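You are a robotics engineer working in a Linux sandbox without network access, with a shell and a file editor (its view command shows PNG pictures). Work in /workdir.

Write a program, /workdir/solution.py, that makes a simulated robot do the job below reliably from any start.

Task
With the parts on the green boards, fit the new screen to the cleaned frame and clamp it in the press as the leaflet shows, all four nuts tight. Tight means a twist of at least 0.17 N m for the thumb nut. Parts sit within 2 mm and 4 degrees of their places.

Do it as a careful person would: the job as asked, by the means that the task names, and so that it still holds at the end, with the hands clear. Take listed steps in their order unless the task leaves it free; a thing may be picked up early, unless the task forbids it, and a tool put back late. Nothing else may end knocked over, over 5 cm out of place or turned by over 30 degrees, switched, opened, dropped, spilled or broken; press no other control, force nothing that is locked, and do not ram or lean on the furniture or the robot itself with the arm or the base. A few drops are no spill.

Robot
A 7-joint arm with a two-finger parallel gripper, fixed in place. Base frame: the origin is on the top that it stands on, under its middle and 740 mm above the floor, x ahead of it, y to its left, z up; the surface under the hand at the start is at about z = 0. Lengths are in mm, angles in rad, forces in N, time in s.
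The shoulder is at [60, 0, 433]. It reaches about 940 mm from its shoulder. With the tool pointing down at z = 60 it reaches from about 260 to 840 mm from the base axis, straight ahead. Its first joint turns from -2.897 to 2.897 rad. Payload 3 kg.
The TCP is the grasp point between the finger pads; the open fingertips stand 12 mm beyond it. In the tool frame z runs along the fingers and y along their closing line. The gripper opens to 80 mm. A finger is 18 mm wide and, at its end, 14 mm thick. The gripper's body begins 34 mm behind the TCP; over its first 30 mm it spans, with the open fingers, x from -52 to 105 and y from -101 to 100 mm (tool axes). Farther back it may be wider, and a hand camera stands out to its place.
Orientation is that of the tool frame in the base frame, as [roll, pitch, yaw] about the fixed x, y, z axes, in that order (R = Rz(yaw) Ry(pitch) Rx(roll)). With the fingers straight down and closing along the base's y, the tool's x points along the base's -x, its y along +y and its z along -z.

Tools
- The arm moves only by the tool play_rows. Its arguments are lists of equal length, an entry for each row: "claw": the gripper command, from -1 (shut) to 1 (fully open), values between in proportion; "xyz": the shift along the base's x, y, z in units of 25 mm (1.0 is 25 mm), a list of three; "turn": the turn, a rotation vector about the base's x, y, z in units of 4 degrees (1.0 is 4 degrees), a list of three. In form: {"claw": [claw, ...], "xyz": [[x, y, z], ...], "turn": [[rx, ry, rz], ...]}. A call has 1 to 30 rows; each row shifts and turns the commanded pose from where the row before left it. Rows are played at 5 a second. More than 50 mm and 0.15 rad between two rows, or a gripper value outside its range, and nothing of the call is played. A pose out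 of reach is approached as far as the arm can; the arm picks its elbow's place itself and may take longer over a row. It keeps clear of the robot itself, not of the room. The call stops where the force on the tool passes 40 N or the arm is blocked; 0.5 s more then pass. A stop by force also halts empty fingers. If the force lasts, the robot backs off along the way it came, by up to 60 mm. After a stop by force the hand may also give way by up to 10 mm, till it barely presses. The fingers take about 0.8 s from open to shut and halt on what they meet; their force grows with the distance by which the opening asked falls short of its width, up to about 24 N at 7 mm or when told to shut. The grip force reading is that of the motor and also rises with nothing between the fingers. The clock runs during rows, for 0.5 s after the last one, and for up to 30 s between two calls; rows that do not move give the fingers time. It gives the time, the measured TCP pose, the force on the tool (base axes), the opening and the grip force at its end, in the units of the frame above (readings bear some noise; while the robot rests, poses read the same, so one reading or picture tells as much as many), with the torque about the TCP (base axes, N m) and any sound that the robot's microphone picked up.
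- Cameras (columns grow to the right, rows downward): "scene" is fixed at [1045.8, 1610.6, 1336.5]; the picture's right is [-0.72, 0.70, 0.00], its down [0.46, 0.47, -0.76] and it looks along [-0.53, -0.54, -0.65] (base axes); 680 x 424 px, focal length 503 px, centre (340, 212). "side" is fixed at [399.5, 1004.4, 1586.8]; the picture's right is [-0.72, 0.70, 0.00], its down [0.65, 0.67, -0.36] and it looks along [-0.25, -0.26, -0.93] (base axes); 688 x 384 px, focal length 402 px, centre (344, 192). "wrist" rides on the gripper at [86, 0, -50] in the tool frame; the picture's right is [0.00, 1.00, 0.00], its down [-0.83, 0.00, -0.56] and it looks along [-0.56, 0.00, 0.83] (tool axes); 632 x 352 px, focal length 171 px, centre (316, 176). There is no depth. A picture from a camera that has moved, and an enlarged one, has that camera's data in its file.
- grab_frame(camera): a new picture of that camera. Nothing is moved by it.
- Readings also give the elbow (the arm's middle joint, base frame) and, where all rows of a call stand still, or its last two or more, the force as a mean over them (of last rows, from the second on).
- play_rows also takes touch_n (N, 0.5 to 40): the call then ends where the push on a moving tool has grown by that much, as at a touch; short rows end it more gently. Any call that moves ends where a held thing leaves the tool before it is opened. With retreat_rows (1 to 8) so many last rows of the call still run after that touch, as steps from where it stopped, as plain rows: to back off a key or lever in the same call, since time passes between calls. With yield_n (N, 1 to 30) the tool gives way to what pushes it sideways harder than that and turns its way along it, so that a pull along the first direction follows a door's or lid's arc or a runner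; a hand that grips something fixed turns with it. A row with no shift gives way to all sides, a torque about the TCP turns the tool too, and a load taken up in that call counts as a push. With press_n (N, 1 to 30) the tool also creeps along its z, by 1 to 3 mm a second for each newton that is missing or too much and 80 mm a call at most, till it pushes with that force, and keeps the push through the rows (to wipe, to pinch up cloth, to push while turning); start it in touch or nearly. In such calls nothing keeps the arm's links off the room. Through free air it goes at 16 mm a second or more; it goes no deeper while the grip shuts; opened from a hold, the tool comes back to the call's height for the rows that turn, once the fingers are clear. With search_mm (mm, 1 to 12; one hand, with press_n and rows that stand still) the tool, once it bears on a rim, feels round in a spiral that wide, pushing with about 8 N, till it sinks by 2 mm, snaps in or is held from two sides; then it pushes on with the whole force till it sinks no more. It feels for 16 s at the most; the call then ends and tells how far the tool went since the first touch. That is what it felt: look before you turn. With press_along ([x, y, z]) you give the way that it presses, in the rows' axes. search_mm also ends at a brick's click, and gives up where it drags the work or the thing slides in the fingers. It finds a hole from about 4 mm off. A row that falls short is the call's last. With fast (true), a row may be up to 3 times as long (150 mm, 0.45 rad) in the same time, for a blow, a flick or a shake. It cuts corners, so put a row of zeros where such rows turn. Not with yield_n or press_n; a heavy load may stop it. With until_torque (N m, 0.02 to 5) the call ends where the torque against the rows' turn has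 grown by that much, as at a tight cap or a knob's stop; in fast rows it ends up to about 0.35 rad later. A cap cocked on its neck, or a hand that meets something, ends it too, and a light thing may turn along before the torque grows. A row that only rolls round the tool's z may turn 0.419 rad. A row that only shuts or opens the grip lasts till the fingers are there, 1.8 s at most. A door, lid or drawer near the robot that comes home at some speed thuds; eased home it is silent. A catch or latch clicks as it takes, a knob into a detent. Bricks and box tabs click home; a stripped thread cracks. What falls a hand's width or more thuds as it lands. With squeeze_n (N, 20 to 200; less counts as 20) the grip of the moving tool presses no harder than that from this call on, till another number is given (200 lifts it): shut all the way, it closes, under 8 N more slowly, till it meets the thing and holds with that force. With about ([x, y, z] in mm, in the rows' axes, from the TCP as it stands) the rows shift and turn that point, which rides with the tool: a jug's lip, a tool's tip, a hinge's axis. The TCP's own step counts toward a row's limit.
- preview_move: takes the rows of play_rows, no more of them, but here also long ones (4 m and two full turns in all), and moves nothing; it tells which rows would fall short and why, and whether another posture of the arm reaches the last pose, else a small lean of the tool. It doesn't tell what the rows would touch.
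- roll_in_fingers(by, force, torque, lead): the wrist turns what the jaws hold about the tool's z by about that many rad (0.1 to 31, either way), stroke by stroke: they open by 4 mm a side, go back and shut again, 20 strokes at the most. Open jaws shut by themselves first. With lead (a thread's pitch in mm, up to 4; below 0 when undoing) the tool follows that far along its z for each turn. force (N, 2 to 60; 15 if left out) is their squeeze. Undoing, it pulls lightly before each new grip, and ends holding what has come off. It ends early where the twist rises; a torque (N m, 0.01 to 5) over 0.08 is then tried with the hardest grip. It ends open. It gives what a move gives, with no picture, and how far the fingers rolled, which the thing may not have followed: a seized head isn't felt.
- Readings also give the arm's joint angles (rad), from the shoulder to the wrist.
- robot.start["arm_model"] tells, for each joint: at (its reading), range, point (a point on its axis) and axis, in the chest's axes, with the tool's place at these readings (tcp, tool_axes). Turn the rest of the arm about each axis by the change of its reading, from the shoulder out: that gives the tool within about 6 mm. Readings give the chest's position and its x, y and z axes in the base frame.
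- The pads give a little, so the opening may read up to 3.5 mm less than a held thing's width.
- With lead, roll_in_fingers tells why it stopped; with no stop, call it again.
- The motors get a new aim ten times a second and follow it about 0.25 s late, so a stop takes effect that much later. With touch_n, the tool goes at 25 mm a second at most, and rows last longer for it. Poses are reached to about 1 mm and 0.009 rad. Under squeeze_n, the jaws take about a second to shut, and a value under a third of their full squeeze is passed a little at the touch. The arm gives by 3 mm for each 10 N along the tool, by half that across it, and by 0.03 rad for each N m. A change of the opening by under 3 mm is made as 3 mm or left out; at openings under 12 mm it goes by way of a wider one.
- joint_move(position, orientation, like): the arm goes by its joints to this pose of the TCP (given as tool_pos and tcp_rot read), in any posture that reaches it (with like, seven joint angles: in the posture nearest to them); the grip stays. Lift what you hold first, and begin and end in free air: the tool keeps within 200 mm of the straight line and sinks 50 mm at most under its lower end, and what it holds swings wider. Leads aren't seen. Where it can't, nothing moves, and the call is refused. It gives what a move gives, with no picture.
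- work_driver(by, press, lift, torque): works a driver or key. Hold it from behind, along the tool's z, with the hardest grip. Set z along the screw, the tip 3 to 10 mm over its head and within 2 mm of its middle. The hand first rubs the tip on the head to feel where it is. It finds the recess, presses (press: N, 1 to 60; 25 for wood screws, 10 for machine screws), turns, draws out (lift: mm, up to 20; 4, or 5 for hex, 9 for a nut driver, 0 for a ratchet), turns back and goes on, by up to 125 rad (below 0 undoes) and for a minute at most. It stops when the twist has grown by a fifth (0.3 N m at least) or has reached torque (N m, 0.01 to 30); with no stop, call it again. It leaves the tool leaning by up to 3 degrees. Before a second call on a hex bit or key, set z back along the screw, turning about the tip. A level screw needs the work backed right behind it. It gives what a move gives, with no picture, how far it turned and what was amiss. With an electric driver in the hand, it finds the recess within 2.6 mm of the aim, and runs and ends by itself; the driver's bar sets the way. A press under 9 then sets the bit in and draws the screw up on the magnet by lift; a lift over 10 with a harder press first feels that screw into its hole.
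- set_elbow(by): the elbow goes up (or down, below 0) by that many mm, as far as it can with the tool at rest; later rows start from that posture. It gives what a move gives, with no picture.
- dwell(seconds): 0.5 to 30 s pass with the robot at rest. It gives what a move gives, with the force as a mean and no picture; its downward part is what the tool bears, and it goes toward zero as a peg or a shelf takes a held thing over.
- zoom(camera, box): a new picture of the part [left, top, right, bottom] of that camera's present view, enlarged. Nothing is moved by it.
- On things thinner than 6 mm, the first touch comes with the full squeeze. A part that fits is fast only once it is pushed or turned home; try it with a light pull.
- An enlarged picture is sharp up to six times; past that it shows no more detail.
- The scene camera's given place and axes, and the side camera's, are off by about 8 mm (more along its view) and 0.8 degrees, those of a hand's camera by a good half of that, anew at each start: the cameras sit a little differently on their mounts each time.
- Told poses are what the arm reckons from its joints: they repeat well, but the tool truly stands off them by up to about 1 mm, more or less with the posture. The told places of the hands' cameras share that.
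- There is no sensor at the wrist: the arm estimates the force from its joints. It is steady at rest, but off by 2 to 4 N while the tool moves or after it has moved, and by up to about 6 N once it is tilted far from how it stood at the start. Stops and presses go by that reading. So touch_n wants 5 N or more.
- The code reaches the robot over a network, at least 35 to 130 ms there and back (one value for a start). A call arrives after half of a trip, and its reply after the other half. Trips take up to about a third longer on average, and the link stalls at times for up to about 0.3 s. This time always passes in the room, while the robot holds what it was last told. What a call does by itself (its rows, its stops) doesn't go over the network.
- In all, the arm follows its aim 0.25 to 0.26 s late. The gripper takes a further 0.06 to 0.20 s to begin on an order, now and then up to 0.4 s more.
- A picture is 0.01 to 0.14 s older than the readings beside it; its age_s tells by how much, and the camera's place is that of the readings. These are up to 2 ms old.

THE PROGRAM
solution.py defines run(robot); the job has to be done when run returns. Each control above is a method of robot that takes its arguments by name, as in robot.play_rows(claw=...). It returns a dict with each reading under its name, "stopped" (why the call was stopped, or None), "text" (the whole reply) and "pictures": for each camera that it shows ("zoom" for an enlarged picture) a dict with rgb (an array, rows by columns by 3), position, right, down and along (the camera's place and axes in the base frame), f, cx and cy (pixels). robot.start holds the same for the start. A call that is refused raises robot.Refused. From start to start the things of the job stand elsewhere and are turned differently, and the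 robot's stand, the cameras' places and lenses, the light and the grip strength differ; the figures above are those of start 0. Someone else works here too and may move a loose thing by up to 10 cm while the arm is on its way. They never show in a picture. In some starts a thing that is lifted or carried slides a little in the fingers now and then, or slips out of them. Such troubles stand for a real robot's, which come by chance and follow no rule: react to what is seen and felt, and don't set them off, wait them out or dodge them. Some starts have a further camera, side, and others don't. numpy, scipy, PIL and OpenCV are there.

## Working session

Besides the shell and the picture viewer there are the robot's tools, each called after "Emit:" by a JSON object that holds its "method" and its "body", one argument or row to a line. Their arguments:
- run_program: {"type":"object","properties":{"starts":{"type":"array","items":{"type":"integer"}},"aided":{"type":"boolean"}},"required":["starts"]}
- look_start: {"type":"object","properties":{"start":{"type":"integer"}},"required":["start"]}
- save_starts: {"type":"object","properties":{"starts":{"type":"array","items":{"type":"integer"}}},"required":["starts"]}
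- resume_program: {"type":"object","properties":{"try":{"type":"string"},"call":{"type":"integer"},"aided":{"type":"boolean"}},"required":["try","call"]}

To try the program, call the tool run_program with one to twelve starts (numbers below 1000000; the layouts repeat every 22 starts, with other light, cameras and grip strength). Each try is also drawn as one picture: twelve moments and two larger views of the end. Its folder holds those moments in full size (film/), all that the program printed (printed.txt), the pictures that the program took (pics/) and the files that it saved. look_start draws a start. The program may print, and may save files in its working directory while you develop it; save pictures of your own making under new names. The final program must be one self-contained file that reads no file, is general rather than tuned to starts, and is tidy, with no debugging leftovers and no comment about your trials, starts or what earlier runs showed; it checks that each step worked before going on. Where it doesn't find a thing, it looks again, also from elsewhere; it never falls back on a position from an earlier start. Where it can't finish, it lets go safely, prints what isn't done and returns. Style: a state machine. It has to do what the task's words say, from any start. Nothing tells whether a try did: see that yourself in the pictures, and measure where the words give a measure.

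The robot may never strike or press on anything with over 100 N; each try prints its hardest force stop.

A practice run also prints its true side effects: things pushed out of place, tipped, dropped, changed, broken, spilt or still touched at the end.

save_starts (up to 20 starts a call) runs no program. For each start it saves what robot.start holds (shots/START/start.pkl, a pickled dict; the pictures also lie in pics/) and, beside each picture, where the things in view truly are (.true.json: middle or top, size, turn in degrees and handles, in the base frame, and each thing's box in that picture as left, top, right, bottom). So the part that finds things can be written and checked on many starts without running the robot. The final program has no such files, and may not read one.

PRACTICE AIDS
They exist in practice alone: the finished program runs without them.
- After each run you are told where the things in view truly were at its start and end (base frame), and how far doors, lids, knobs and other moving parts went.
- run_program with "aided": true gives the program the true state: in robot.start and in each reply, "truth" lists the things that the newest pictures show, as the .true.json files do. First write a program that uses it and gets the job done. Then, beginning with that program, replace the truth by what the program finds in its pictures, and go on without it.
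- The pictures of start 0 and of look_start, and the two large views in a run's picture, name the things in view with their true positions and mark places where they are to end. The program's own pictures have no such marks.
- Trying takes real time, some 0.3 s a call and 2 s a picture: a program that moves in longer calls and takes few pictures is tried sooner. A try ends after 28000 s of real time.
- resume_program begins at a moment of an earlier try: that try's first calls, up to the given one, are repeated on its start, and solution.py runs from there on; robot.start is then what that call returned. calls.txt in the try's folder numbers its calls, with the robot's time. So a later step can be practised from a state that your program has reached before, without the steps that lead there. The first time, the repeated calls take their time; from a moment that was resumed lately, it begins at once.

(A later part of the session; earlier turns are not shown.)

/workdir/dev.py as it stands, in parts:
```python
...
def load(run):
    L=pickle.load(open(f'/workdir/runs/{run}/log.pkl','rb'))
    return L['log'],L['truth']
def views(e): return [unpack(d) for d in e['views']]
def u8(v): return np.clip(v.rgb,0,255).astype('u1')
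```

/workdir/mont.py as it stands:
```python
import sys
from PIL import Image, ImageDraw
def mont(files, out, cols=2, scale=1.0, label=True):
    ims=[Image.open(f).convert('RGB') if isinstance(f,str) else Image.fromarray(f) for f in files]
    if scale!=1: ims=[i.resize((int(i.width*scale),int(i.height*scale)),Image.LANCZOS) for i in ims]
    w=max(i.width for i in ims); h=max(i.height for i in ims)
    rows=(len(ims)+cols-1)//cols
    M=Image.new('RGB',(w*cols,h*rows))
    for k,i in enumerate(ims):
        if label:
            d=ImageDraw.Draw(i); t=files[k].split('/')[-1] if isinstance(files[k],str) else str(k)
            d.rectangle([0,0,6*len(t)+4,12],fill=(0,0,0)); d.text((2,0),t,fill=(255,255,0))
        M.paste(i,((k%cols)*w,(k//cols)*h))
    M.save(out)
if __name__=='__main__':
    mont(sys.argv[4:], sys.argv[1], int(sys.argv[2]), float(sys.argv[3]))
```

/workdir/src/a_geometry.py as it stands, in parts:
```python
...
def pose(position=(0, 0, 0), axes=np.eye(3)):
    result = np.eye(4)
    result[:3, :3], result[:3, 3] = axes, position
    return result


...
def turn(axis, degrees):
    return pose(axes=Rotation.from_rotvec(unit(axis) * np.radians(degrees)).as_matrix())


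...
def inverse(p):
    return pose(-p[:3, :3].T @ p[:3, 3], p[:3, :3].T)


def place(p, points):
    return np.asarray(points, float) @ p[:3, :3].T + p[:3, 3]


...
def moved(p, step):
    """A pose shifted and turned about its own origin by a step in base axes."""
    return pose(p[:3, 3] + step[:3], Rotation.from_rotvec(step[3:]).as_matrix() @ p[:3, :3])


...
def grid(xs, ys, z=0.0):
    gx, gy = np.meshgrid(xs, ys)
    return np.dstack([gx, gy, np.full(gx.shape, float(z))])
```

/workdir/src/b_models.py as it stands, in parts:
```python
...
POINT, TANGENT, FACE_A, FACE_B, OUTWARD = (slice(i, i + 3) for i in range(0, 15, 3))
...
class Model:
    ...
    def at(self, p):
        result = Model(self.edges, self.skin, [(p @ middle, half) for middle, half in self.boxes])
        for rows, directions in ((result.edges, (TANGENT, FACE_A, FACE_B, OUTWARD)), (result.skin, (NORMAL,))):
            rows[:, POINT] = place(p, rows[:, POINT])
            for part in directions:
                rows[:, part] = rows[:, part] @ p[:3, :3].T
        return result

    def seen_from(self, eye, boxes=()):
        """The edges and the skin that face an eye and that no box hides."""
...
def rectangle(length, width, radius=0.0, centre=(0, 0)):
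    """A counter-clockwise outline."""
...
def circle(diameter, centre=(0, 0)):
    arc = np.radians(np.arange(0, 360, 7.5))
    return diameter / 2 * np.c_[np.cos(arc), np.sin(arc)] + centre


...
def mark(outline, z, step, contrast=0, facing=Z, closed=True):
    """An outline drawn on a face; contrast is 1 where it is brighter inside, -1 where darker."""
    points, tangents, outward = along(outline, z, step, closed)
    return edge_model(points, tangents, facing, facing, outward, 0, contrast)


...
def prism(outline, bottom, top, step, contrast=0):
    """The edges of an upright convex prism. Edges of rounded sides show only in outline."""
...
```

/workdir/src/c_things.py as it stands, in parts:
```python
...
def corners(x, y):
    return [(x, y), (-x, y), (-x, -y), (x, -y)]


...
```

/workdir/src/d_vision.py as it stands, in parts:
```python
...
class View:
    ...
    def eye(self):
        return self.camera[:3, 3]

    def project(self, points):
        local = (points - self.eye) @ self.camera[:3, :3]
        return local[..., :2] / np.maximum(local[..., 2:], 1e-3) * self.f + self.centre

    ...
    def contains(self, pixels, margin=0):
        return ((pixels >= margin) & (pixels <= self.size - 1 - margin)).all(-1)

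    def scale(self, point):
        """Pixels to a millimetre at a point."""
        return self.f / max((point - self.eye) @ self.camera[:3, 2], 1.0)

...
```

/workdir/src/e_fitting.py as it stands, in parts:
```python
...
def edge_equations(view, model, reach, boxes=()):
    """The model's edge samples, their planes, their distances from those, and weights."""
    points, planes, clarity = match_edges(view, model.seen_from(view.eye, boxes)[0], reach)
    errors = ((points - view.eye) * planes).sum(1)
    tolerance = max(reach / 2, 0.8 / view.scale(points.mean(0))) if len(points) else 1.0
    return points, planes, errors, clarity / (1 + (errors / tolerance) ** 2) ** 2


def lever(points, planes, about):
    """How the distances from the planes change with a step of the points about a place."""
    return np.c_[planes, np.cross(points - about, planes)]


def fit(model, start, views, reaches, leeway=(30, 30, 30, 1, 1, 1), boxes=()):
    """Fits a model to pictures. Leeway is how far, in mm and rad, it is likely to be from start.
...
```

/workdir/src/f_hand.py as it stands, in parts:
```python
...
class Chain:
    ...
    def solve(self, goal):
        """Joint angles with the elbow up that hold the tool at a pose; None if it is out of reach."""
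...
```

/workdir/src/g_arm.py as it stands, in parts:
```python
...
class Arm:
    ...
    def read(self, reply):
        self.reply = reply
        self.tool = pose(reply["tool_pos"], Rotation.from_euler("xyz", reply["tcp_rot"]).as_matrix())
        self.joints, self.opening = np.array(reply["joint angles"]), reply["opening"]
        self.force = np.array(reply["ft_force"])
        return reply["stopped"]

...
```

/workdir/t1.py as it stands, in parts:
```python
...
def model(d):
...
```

View /workdir/v/sl.png

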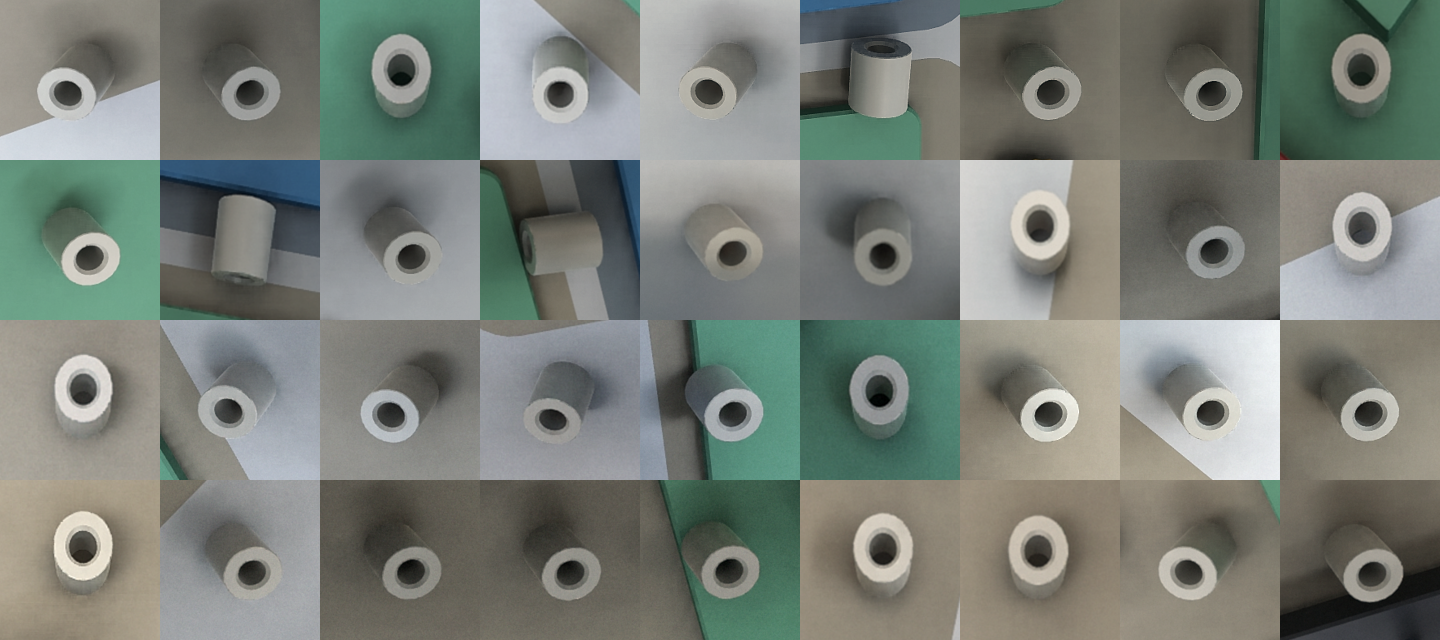

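View /workdir/v/nut.png

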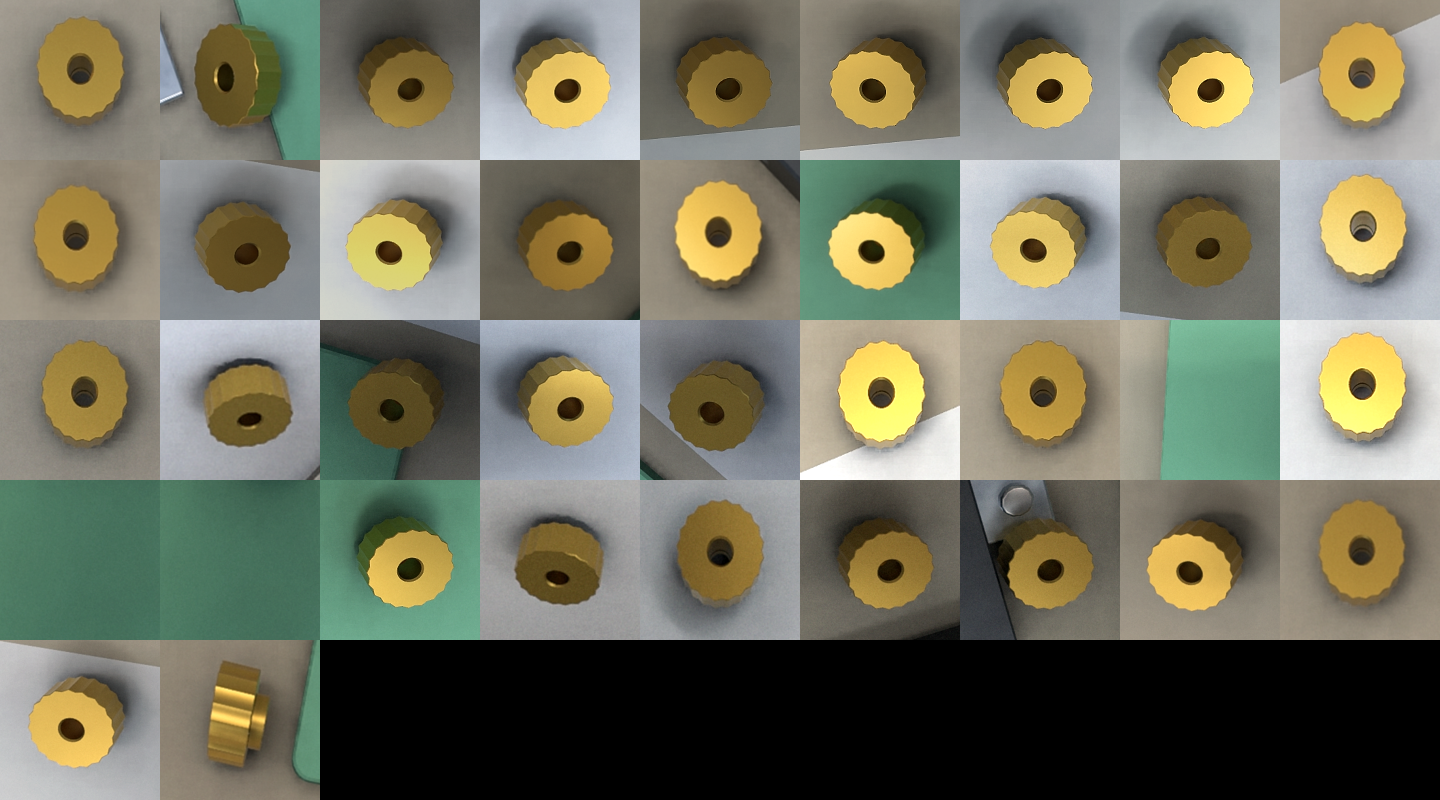

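View /workdir/v/stop.png

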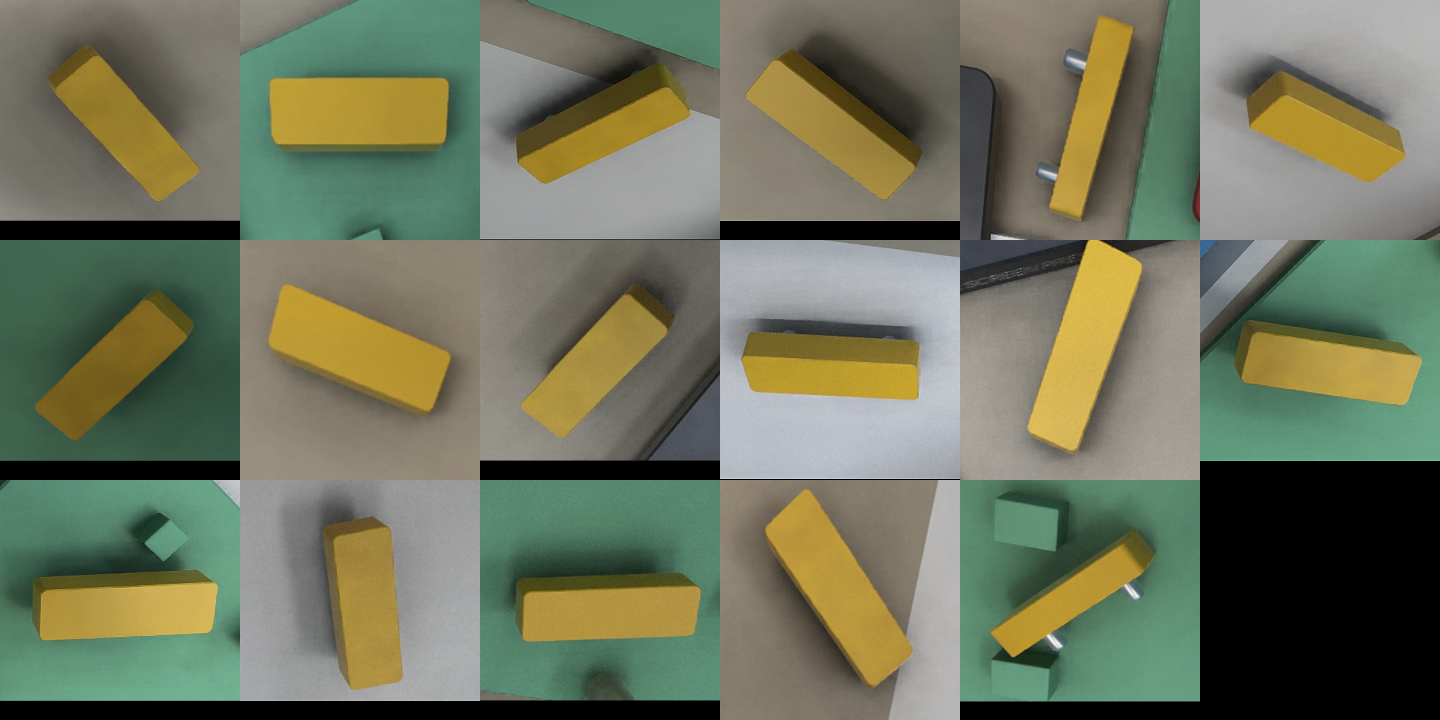

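View /workdir/v/small.png

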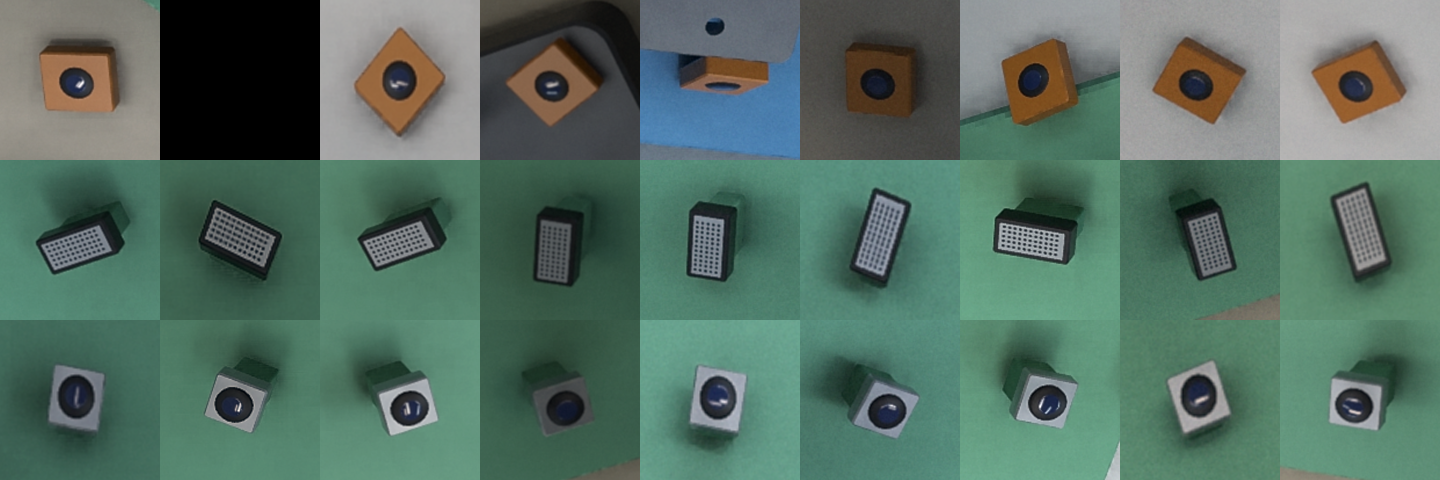

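```bash
cd /workdir && cat > t13.py <<'EOF'
exec(open('dev.py').read())
runs=['014_start4','014_start6','014_start7','014_start9','014_start11','014_start13','014_start18','014_start19','012_start0']
D={r:load(r)[0] for r in runs}
for name,fn in (('cleaned phone frame','fr'),('press plate','pl'),('replacement screen','sc'),('pressure pad','pad')):
    ims=[]
    for r in runs:
        for e in D[r]:
            if e['tag']==name:
                V=views(e); ims.append(u8(V[len(ims)%3]))
    print([i.shape for i in ims])
    mont(ims,f'v/{fn}.png',3,scale=0.8,label=False)
EOF
python3 t13.py
```

```text
[(352, 632, 3), (352, 632, 3), (352, 632, 3), (352, 632, 3), (352, 632, 3), (352, 632, 3), (352, 632, 3), (352, 632, 3), (352, 632, 3)]
[(352, 632, 3), (352, 632, 3), (352, 632, 3), (352, 632, 3), (352, 632, 3), (352, 632, 3), (352, 632, 3), (352, 632, 3), (352, 632, 3)]
[(352, 632, 3), (352, 632, 3), (352, 632, 3), (352, 632, 3), (352, 632, 3), (352, 632, 3), (352, 632, 3), (352, 632, 3), (352, 632, 3)]
[(352, 632, 3), (352, 632, 3), (352, 632, 3), (352, 632, 3), (352, 632, 3), (352, 632, 3), (352, 632, 3), (352, 632, 3), (352, 632, 3)]
```

View /workdir/v/fr.png

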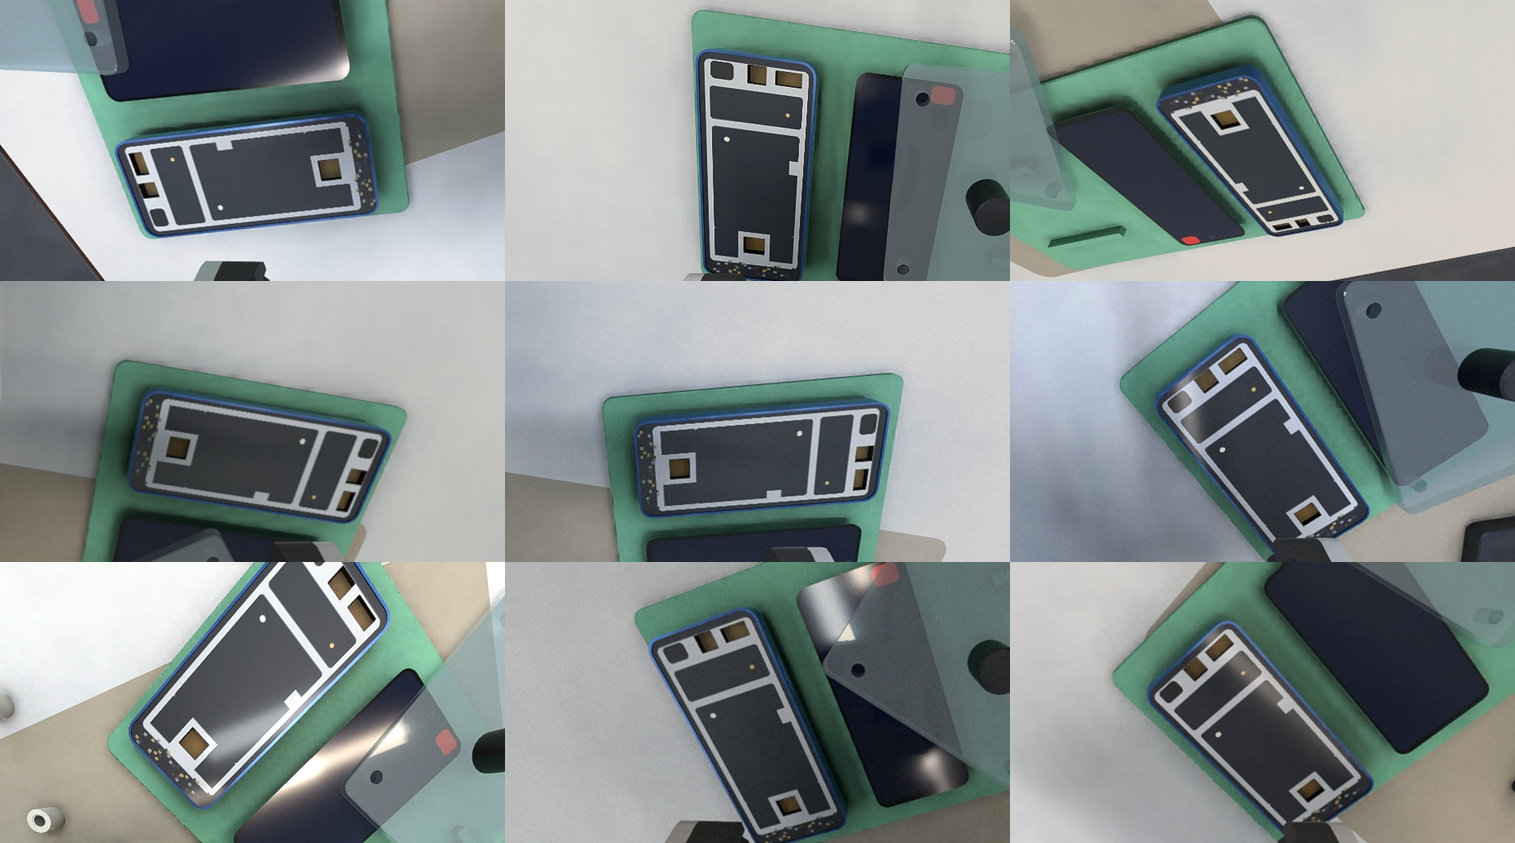

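View /workdir/v/pl.png

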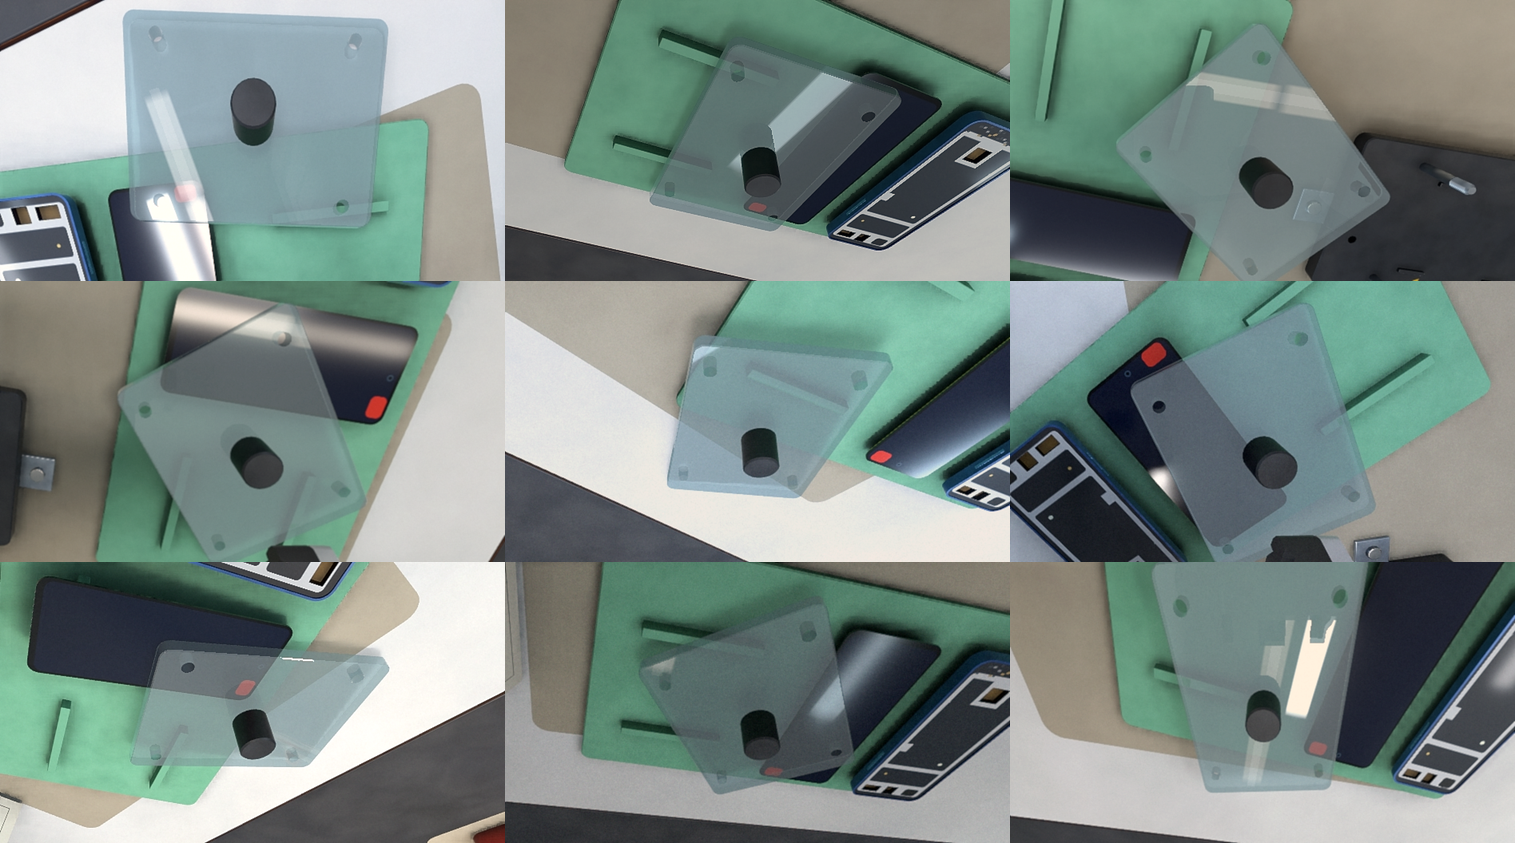

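```bash
cd /workdir && cat > meas.py <<'EOF'
exec(open('dev.py').read())
runs=['014_start4','014_start6','014_start7','014_start9','014_start11','014_start13','014_start18','014_start19','012_start0']
D={r:load(r)[0] for r in runs}
def instances(name,level=True):
    out=[]
    for r in runs:
        for e in D[r]:
            if e['tag']==name and (not level or e['truth']['tilt']<3):
                t=e['truth']; out.append(dict(run=r,V=views(e),t=t,where=pose(t['centre'])@turn(Z,t['yaw'])))
    return out
def crop(v,c,rad,size=200,model=None):
    c=np.array(c,float); u=v.project(c); s=rad*v.scale(c); k=size/(2*s)
    M=np.array([[k,0,size/2-u[0]*k],[0,k,size/2-u[1]*k]])
    im=cv2.warpAffine(u8(v),M,(size,size),flags=cv2.INTER_CUBIC)
    if model is not None:
        for p in v.project(model.seen_from(v.eye)[0][:,POINT]):
            q=M@np.r_[p,1]
            if abs(q).max()<5000: cv2.circle(im,tuple(int(round(x*16)) for x in q),12,(255,0,0),-1,cv2.LINE_AA,4)
    return im
def average(I,z,xr,yr,res,step=5,F=np.eye(4),gamma=1):
    acc=0;w=0
    xs=np.arange(xr[0],xr[1],res); ys=np.arange(yr[1],yr[0],-res)
    for i in I:
        for v in i['V']:
            uv=v.project(place(i['where']@F,grid(xs,ys,z))).astype('f4'); m=v.contains(uv)[...,None]
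            acc=acc+cv2.remap(v.rgb,uv[...,0],uv[...,1],cv2.INTER_CUBIC)*m; w=w+m
    im=np.clip(acc/np.maximum(w,1),0,255); im=(255*(im/255.)**gamma).astype('u1'); ov=im.copy()
    if not step: return im
    for x in np.arange(np.ceil(xr[0]/step)*step,xr[1],step):
        u=int(round((x-xr[0])/res)); cv2.line(ov,(u,0),(u,im.shape[0]),(255,0,255),1); cv2.putText(im,f'{x:g}',(u+2,10),0,.4,(255,0,0))
    for y in np.arange(np.ceil(yr[0]/step)*step,yr[1],step):
        v=int(round((yr[1]-y)/res)); cv2.line(ov,(0,v),(im.shape[1],v),(255,0,255),1); cv2.putText(im,f'{y:g}',(2,v-2),0,.4,(255,0,0))
    return cv2.addWeighted(im,.8,ov,.2,0)
def bundle(fn,P,I,reaches,free=None,tilt=0.003):
    P=dict(P); names=list(free or P); n=len(names)
    for reach in reaches:
        base=fn(**P); N=len(base.edges); dm=[]
        for k in names:
            for h in (0.003,-0.003):
                m=fn(**{**P,k:P[k]+h})
                if len(m.edges)==N: dm.append((m.edges[:,POINT]-base.edges[:,POINT])/h); break
            else: raise Exception(k)
        dm=np.array(dm); dm[abs(dm)>3]=0
        tree=cKDTree(base.edges[:,POINT])
        A=np.eye(n+6*len(I))*0.3; b=np.zeros(len(A))
        for j,i in enumerate(I):
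            w0=i['where']; placed=base.at(w0); ws=[]
            idx=np.r_[np.arange(n),n+6*j+np.arange(6)]
            A[idx[-3:-1],idx[-3:-1]]+=reach**2/tilt**2; A[idx[-1],idx[-1]]+=10
            b[idx[-3:-1]]+=reach**2/tilt**2*np.cross(w0[:3,2],Z)[:2]
            for v in i['V']:
                pts,pl,err,w=edge_equations(v,placed,reach); ws+=list(w)
                if not len(pts): continue
                k=tree.query(place(inverse(w0),pts))[1]
                J=np.c_[np.einsum('pkd,kd->kp',dm[:,k],pl@w0[:3,:3]),lever(pts,pl,w0[:3,3])]
                A[np.ix_(idx,idx)]+=J.T@(J*w[:,None]); b[idx]-=J.T@(w*err)
            i['score']=np.mean(ws)
        s=np.linalg.solve(A,b)
        for k,d in zip(names,s): P[k]+=d
        for j,i in enumerate(I): i['where']=moved(i['where'],s[n+6*j:n+6*j+6])
    sd=np.sqrt(np.diag(np.linalg.inv(A)))[:n]*0.2
    print({k:(round(P[k],2),round(x,2)) for k,x in zip(names,sd)})
    print('scores',np.array([i['score'] for i in I]))
    e=np.array([i['where'][:3,3]-i['t']['centre'] for i in I]); print('err mean',np.median(e,0),'sd',e.std(0)); print('z',np.array([i['where'][2,3] for i in I]))
    return P
def show(I,model,rad,fn,size=240,cols=6,n=18):
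    mont([crop(i['V'][k%3],i['where'][:3,3],rad,size,model.at(i['where'])) for k,i in enumerate(I[:n])],fn,cols,label=False)
EOF
cat > t14.py <<'EOF'
exec(open('meas.py').read())
def sleeve(d,bot,cs,bore,dep):
    return prism(circle(d),bot,8,1.5)+mark(circle(cs),8,1.5,-1)+mark(circle(bore),8-dep,1.5,-1)
I=instances('stop sleeve'); P=dict(d=14,bot=-8,cs=8.8,bore=6.6,dep=1.1)
for i in I: i['where'],_=fit(sleeve(**P),i['where'],i['V'],(2,1.5,1,.7),(3,3,3,.003,.003,.003))
P=bundle(sleeve,P,I,(.8,.6,.5,.4,.4,.4))
show(I,sleeve(**P),16,'v/a.png',n=6)
def nut(d,low,bore):
    return prism(circle(d),low,7.5,1.5)+mark(circle(bore),7.5,1.5,-1)
I=instances('thumb nut'); I=[i for i in I if i['run']!='014_start18']; P=dict(d=24.5,low=-3,bore=6.5)
for i in I: i['where'],_=fit(nut(**P),i['where'],i['V'],(2,1.5,1,.7),(3,3,3,.003,.003,.003))
P=bundle(nut,P,I,(1,1,.8,.8,.8))
show(I,nut(**P),20,'v/b.png',n=6)
def stop(w,l,r,low): return prism(rectangle(w,l,r),low,8.5,1.5)
I=instances('end stop'); P=dict(w=16,l=50,r=1.5,low=0)
for i in I: i['where'],_=fit(stop(**P),i['where'],i['V'],(2,1.5,1,.7),(3,3,3,.003,.003,.1))
P=bundle(stop,P,I,(1,.8,.6,.5,.5,.4))
show(I,stop(**P),32,'v/c.png',n=6)
mont(['v/a.png','v/b.png','v/c.png'],'v/m.png',1,label=False)
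EOF
python3 t14.py
```

```text
{'d': (np.float64(13.87), np.float64(0.01)), 'bot': (np.float64(-7.8), np.float64(0.03)), 'cs': (np.float64(8.27), np.float64(0.02)), 'bore': (np.float64(6.55), np.float64(0.01)), 'dep': (np.float64(0.73), np.float64(0.02))}
scores [0.55 0.52 0.68 0.48 0.53 0.64 0.52 0.44 0.27 0.47 0.52 0.43 0.55 0.53 0.47 0.32 0.36 0.51 0.47 0.48 0.56 0.49 0.46 0.56 0.52 0.45 0.56 0.55 0.55 0.48 0.49 0.44 0.53]
err mean [-0.13 -0.13  0.5 ] sd [0.34 0.38 0.35]
z [ 8.5   8.22 13.61  8.1   8.15  8.23  8.05 14.04 13.39  8.47  8.54  8.08  9.1   7.98  8.48  7.51  8.96  7.65  8.59 13.56 13.32  8.65  8.71  8.71  8.7   8.8   8.75  8.33 13.48  8.61  8.24  8.78  8.5 ]
{'d': (np.float64(24.15), np.float64(0.01)), 'low': (np.float64(-3.47), np.float64(0.02)), 'bore': (np.float64(7.47), np.float64(0.01))}
scores [0.51 0.59 0.58 0.57 0.57 0.59 0.58 0.56 0.52 0.54 0.53 0.53 0.6  0.56 0.57 0.55 0.51 0.45 0.46 0.57 0.45 0.56 0.51 0.53 0.61 0.57 0.46 0.48 0.5 ]
err mean [0.01 0.11 0.15] sd [0.46 0.5  0.43]
z [ 8.15  8.2   7.89  7.34  7.98  7.8   7.97  8.99  7.97  8.1   8.29  7.94  8.   13.12  8.09  7.44  8.29  8.42  9.73 13.32  7.65  8.39  8.21  8.08  8.24  8.38  8.27  8.41  8.32]
{'w': (np.float64(15.94), np.float64(0.01)), 'l': (np.float64(49.94), np.float64(0.02)), 'r': (np.float64(2.09), np.float64(0.04)), 'low': (np.float64(-1.13), np.float64(0.02))}
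scores [0.66 0.66 0.52 0.68 0.51 0.63 0.58 0.63 0.53 0.44 0.68 0.54 0.6  0.73 0.64]
err mean [-0.2  -0.16 -0.22] sd [0.54 0.56 0.41]
z [ 8.69 13.87  8.45  8.01  8.12 13.77  8.68  9.07  8.39  9.49 13.89 13.78  9.04 13.97  9.45]
```

View /workdir/v/m.png

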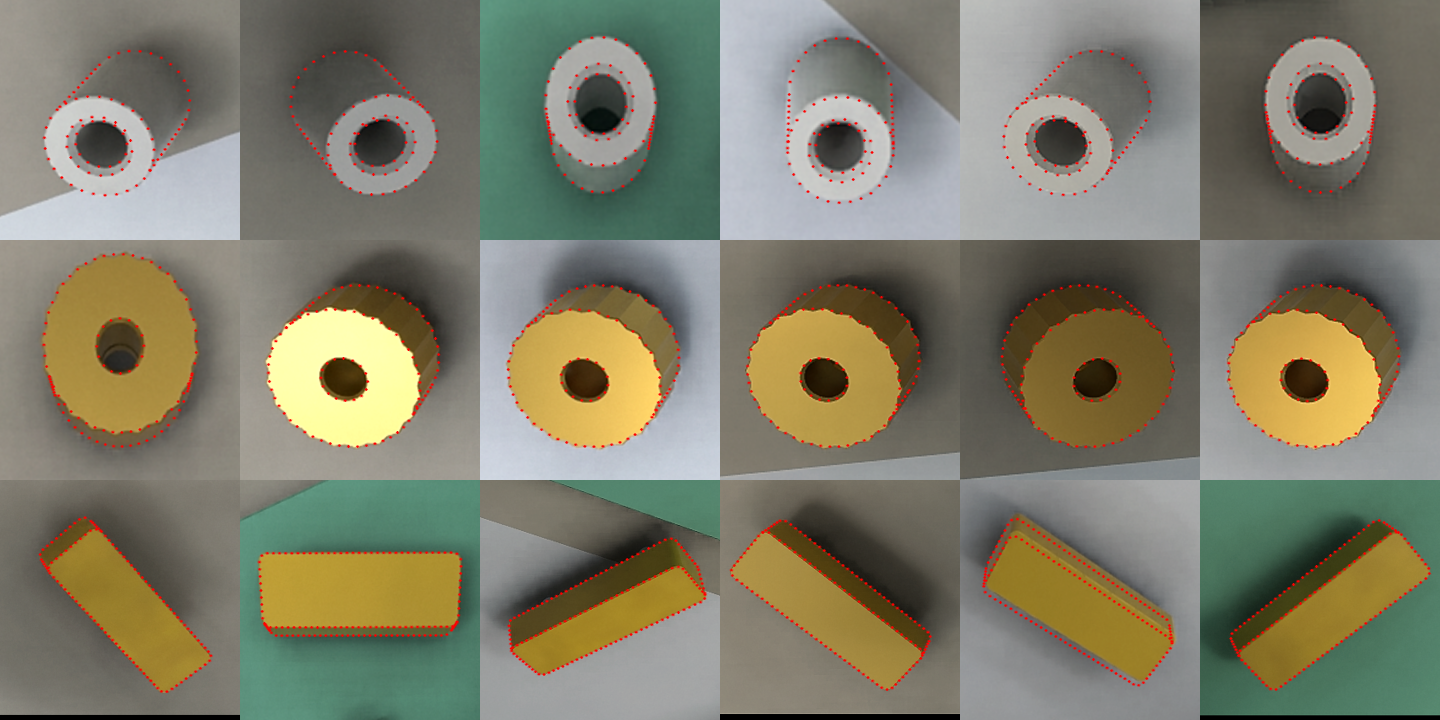

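```bash
cd /workdir && cat > t15.py <<'EOF'
exec(open('meas.py').read())
def frame0(l,w,r): return mark(rectangle(l,w,r),4,3,0)
I=instances('cleaned phone frame'); 
for i in I:
    i['where']=i['where']@turn(Z,180)
def fr(z=2.5): return mark(rectangle(11.4,12.4,0,(-44,0)),z,1,-1)+mark(rectangle(9.5,9.5,0,(57.4,0)),z,1,-1)+mark(rectangle(7.5,13.4,0,(57.4,-15.7)),z,1,-1)
for i in I: i['where'],s=fit(fr(),i['where'],i['V'],(2,1.5,1,.7,.5),(3,3,3,.003,.003,.1)); print(i['where'][:3,3]-i['t']['centre'],s)
im=average(I,2.5,(-72,72),(-34,34),0.1,5)
cv2.imwrite('v/a.png',im[...,::-1])
pickle.dump([i['where'] for i in I],open('frw.pkl','wb'))
EOF
python3 t15.py
```

```text
[ 0.63 -0.53  1.38] 0.5987169603047878
[0.01 1.1  1.01] 0.7567555316854367
[-1.87  0.95  1.48] 0.5512496973181604
[-0.16  0.28  1.4 ] 0.5879121073386538
[ 0.82 -0.49  0.16] 0.4307095454652366
[0.38 0.61 1.96] 0.5721420598054463
[-0.17 -0.64  1.14] 0.5524887686215132
[ 0.35 -0.97  1.33] 0.6273242617759206
[0.45 0.51 1.15] 0.6307299743376317
```

View /workdir/v/a.png

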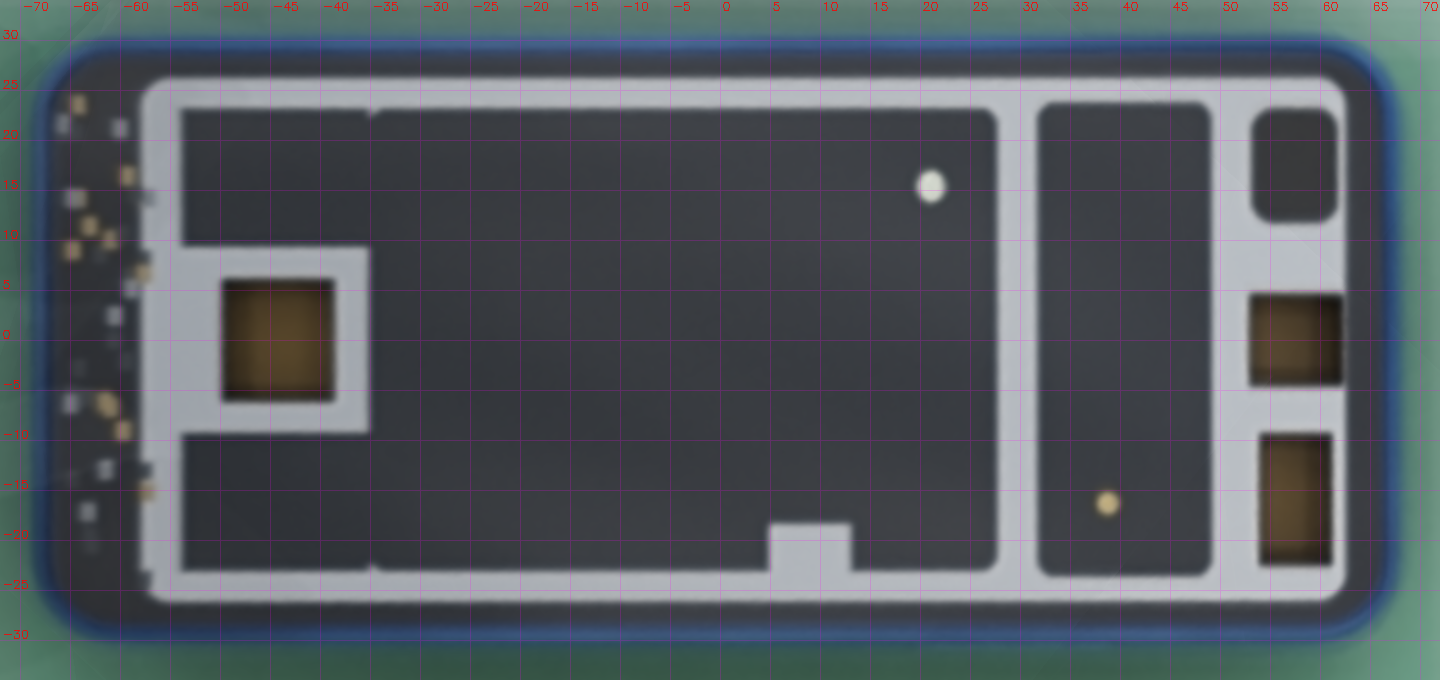

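```bash
cd /workdir && sed -i 's/print({k:(round(P\[k\],2),round(x,2)) for k,x in zip(names,sd)})/print(", ".join(f"{k}={P[k]:.2f}" for k in names),"sd max",sd.max().round(2))/' meas.py && cat > t15.py <<'EOF'
exec(open('meas.py').read())
I=instances('cleaned phone frame'); 
for i,w in zip(I,pickle.load(open('frw.pkl','rb'))): i['where']=w
def span(x0,x1,y0,y1,r=0): return rectangle(x1-x0,y1-y0,r,((x0+x1)/2,(y0+y1)/2))
def fr(z,rx,rw,rl,sx,sw,ex,ey,ew,el,wx0,wx1,wy,ax0,ax1,ay,bx0,bx1,by,cx,cy,l,w,r,low,il,iw,ir,zt):
    m=mark(rectangle(rw,rl,0,(rx,0)),z,1.5,-1)+mark(rectangle(sw,sw,0,(sx,0)),z,1.5,-1)+mark(rectangle(ew,el,0,(ex,ey)),z,1.5,-1)
    m+=mark(span(wx0,wx1,-wy,wy,2.5),z,3,1)+mark(span(ax0,ax1,-ay,ay,1.5),z,3,-1)
    m+=mark([(bx0,-by),(bx1,-by),(bx1,by),(bx0,by),(bx0,cy),(cx,cy),(cx,-cy),(bx0,-cy)],z,3,-1)
    m+=prism(rectangle(l,w,r),low,zt,3)+mark(rectangle(il,iw,ir),zt,3,-1)
    return m
P=dict(z=2.5,rx=-44.2,rw=11.4,rl=12.4,sx=57.5,sw=9.4,ex=57.5,ey=-16,ew=7.4,el=13.4,wx0=-58,wx1=62.5,wy=26.2,ax0=31.7,ax1=49.1,ay=23.7,bx0=-53.8,bx1=27.7,by=23.1,cx=-35.1,cy=9.3,l=136,w=60,r=9,low=-5,il=133.4,iw=57.4,ir=8,zt=3)
P=bundle(fr,P,I,(1,1,.8,.8,.6,.6,.5,.5),[k for k in P if k!='z'])
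im=[average(I,z,(50,72),(10,34),0.05,5) for z in (-5,-3,2.5,P['zt'])]
ims=[crop(i['V'][k],place(i['where'],(62,22,0)),14,440) for i,k in zip(I[:4],(0,1,2,0))]
mont(im+ims,'v/a.png',4,label=False,scale=.8)
EOF
python3 t15.py
```

```text
rx=-43.90, rw=11.41, rl=12.40, sx=57.84, sw=9.29, ex=57.93, ey=-15.97, ew=7.41, el=13.36, wx0=-57.59, wx1=63.00, wy=26.19, ax0=32.06, ax1=49.51, ay=23.69, bx0=-53.57, bx1=28.06, by=23.14, cx=-34.86, cy=9.29, l=135.91, w=59.94, r=8.24, low=-4.12, il=133.35, iw=57.40, ir=6.80, zt=3.72 sd max 0.06
scores [0.62 0.82 0.54 0.62 0.53 0.52 0.59 0.72 0.69]
err mean [0.06 0.1  1.13] sd [0.76 0.69 0.48]
z [18.13 17.87 18.47 18.58 17.21 18.99 17.79 18.34 18.08]
```

View /workdir/v/a.png

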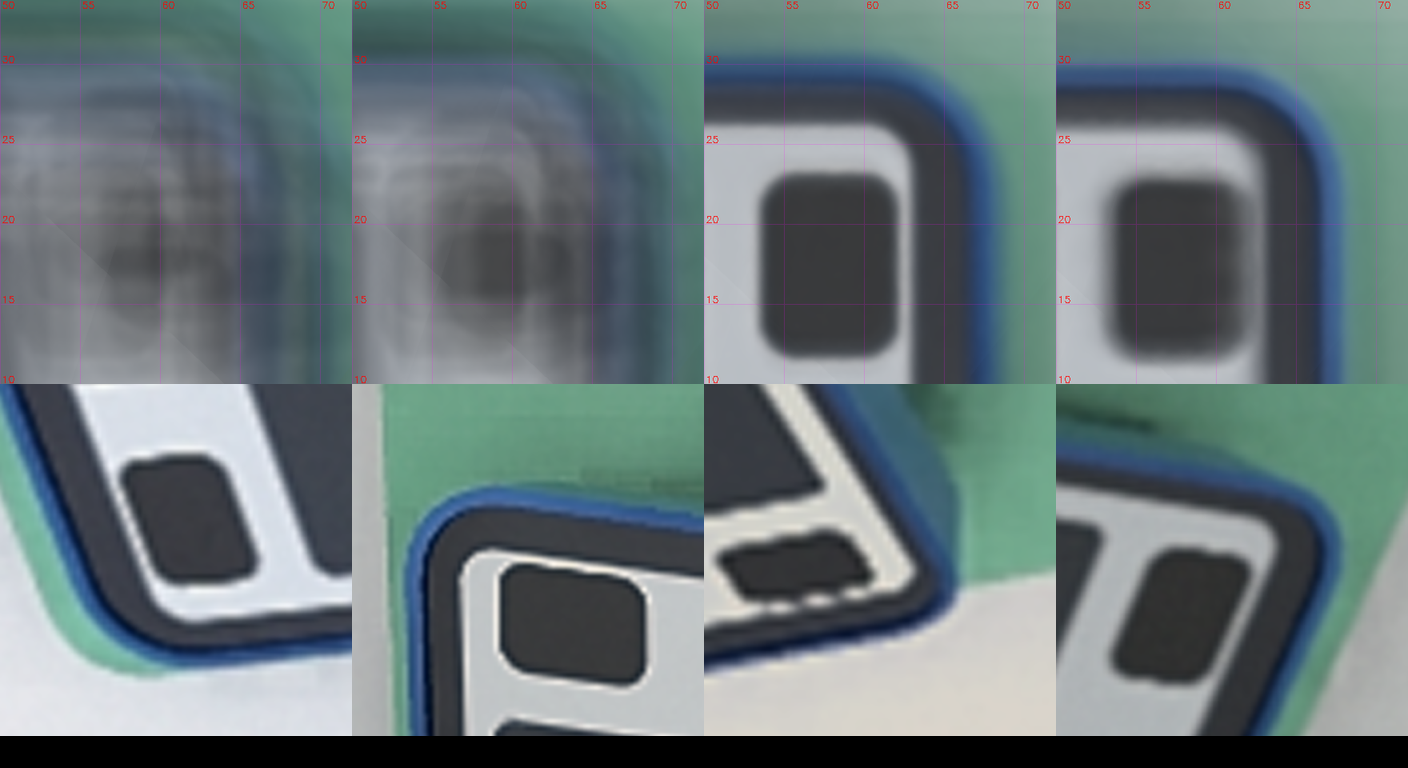

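```bash
cd /workdir && cat > t16.py <<'EOF'
exec(open('meas.py').read())
out=[]
def go(name,fn,P,reaches,rad,first=(2,1.5,1,.7),pre=np.eye(4),free=None,tilt=0.003,level=True,z=None,res=0.06):
    print(name)
    I=instances(name,level)
    for i in I: i['where'],_=fit(fn(**P),i['where']@pre,i['V'],first,(3,3,3,tilt,tilt,.1))
    P=bundle(fn,P,I,reaches,free,tilt)
    show(I,fn(**P),rad,f'v/s{len(out)}.png',n=6); out.append(f'v/s{len(out)}.png')
    return I,P
def small(l,w,low,d,zl): return prism(rectangle(l,w,0.3),low,2,1)+mark(circle(d),zl,1,-1)
A=[]
I,P=go('fingerprint reader',small,dict(l=11,w=12,low=-2,d=6,zl=2),(.6,.5,.4,.3,.3),11); A.append(average(I,2,(-8,8),(-8,8),.04,2))
I,P=go('selfie camera',small,dict(l=9,w=9,low=-2,d=6.5,zl=2),(.6,.5,.4,.3,.3),11); A.append(average(I,2,(-8,8),(-8,8),.04,2))
def ear(l,w,low,a,b): return prism(rectangle(l,w,0.3),low,2,1,-1)+mark(rectangle(a,b),2,1,1)
I,P=go('earpiece',ear,dict(l=7,w=13,low=-2,a=5.5,b=11.5),(.6,.5,.4,.3,.3),11); A.append(average(I,2,(-8,8),(-8,8),.04,2))
def pad(l,w,r,low): return prism(rectangle(l,w,r),low,3.5,3)
I,P=go('pressure pad',pad,dict(l=126,w=52,r=6,low=-3.5),(1,1,.8,.6,.5),75); B=[average(I,3.5,(-72,72),(-34,34),.2,10)]
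def scr(l,w,r,tx,ty,tl,tw): return mark(rectangle(l,w,r),1,3,-1)+mark(rectangle(tl,tw,2,(tx,ty)),1,2,1)
I,P=go('replacement screen',scr,dict(l=133,w=57,r=6.5,tx=58,ty=-17,tl=10,tw=14),(2,1.5,1,1,.8,.6,.5),75,pre=turn(Z,180),first=(3,2,1.5,1),tilt=0.03); B.append(average(I,1,(-72,72),(-34,34),.2,10,gamma=.6))
def plate(l,w,r,top,low,hx,hy,hd,kd,kt):
    m=prism(rectangle(l,w,r),low,top,4)+prism(circle(kd),top,kt,2,-1)
    for c in corners(hx,hy): m+=mark(circle(hd,c),top,2)
    return m
I,P=go('press plate',plate,dict(l=138,w=104,r=5,top=-9.5,low=-15.5,hx=52.2,hy=41.1,hd=7.5,kd=22,kt=15.5),(2,1.5,1,1,.8,.6,.5),95,first=(4,3,2,1.5,1),tilt=0.05,free='l w r top low hx hy hd kd'.split())
mont(out,'v/m.png',1,label=False); mont(A,'v/a.png',3,label=False); mont(B,'v/b.png',2,label=False); mont(['v/a.png','v/b.png'],'v/c.png',1,label=False)
EOF
python3 t16.py
```

```text
fingerprint reader
l=10.85, w=11.88, low=-1.54, d=5.88, zl=2.08 sd max 0.06
scores [0.5  0.43 0.52 0.64 0.63 0.43]
err mean [-0.19  0.16  0.19] sd [0.4  0.35 0.32]
z [ 1.83  1.78 14.6   2.22  2.17  2.56]
selfie camera
l=8.62, w=8.59, low=-1.62, d=6.53, zl=2.46 sd max 0.06
scores [0.59 0.48 0.33 0.38 0.45 0.28 0.58 0.51 0.29]
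err mean [ 0.03 -0.11  0.05] sd [0.34 0.4  0.37]
z [14.99 14.58 14.82 15.25 14.2  15.53 15.05 15.15 15.1 ]
earpiece
l=6.89, w=12.88, low=-1.77, a=5.18, b=11.16 sd max 0.05
scores [0.58 0.59 0.32 0.56 0.36 0.6  0.5  0.47 0.46]
err mean [0.06 0.04 0.85] sd [0.39 0.44 0.31]
z [15.67 15.35 15.17 16.16 15.89 15.92 15.46 15.85 16.04]
pressure pad
l=125.96, w=52.04, r=6.14, low=-1.91 sd max 0.05
scores [0.74 0.88 0.65 0.5  0.63 0.64 0.73 0.6  0.52]
err mean [ 0.02 -0.02 -0.8 ] sd [0.35 0.44 0.23]
z [16.03 15.91 16.12 16.33 16.48 16.39 16.2  16.07 16.65]
replacement screen
l=132.97, w=56.90, r=6.60, tx=59.77, ty=-17.63, tl=9.35, tw=12.61 sd max 0.08
scores [0.64 0.35 0.52 0.41 0.54 0.43 0.62]
err mean [ 0.   -0.1   0.18] sd [0.34 0.48 0.84]
z [14.18 13.49 14.96 13.3  15.09 13.02 15.16]
press plate
l=137.70, w=103.56, r=6.00, top=-6.73, low=-14.70, hx=52.01, hy=41.02, hd=7.05, kd=21.68 sd max 0.08
scores [0.57 0.47 0.56 0.42 0.42 0.42]
err mean [-0.43 -0.13 -0.71] sd [0.61 0.65 0.59]
z [29.09 28.09 29.46 30.44 29.12 29.38]
```

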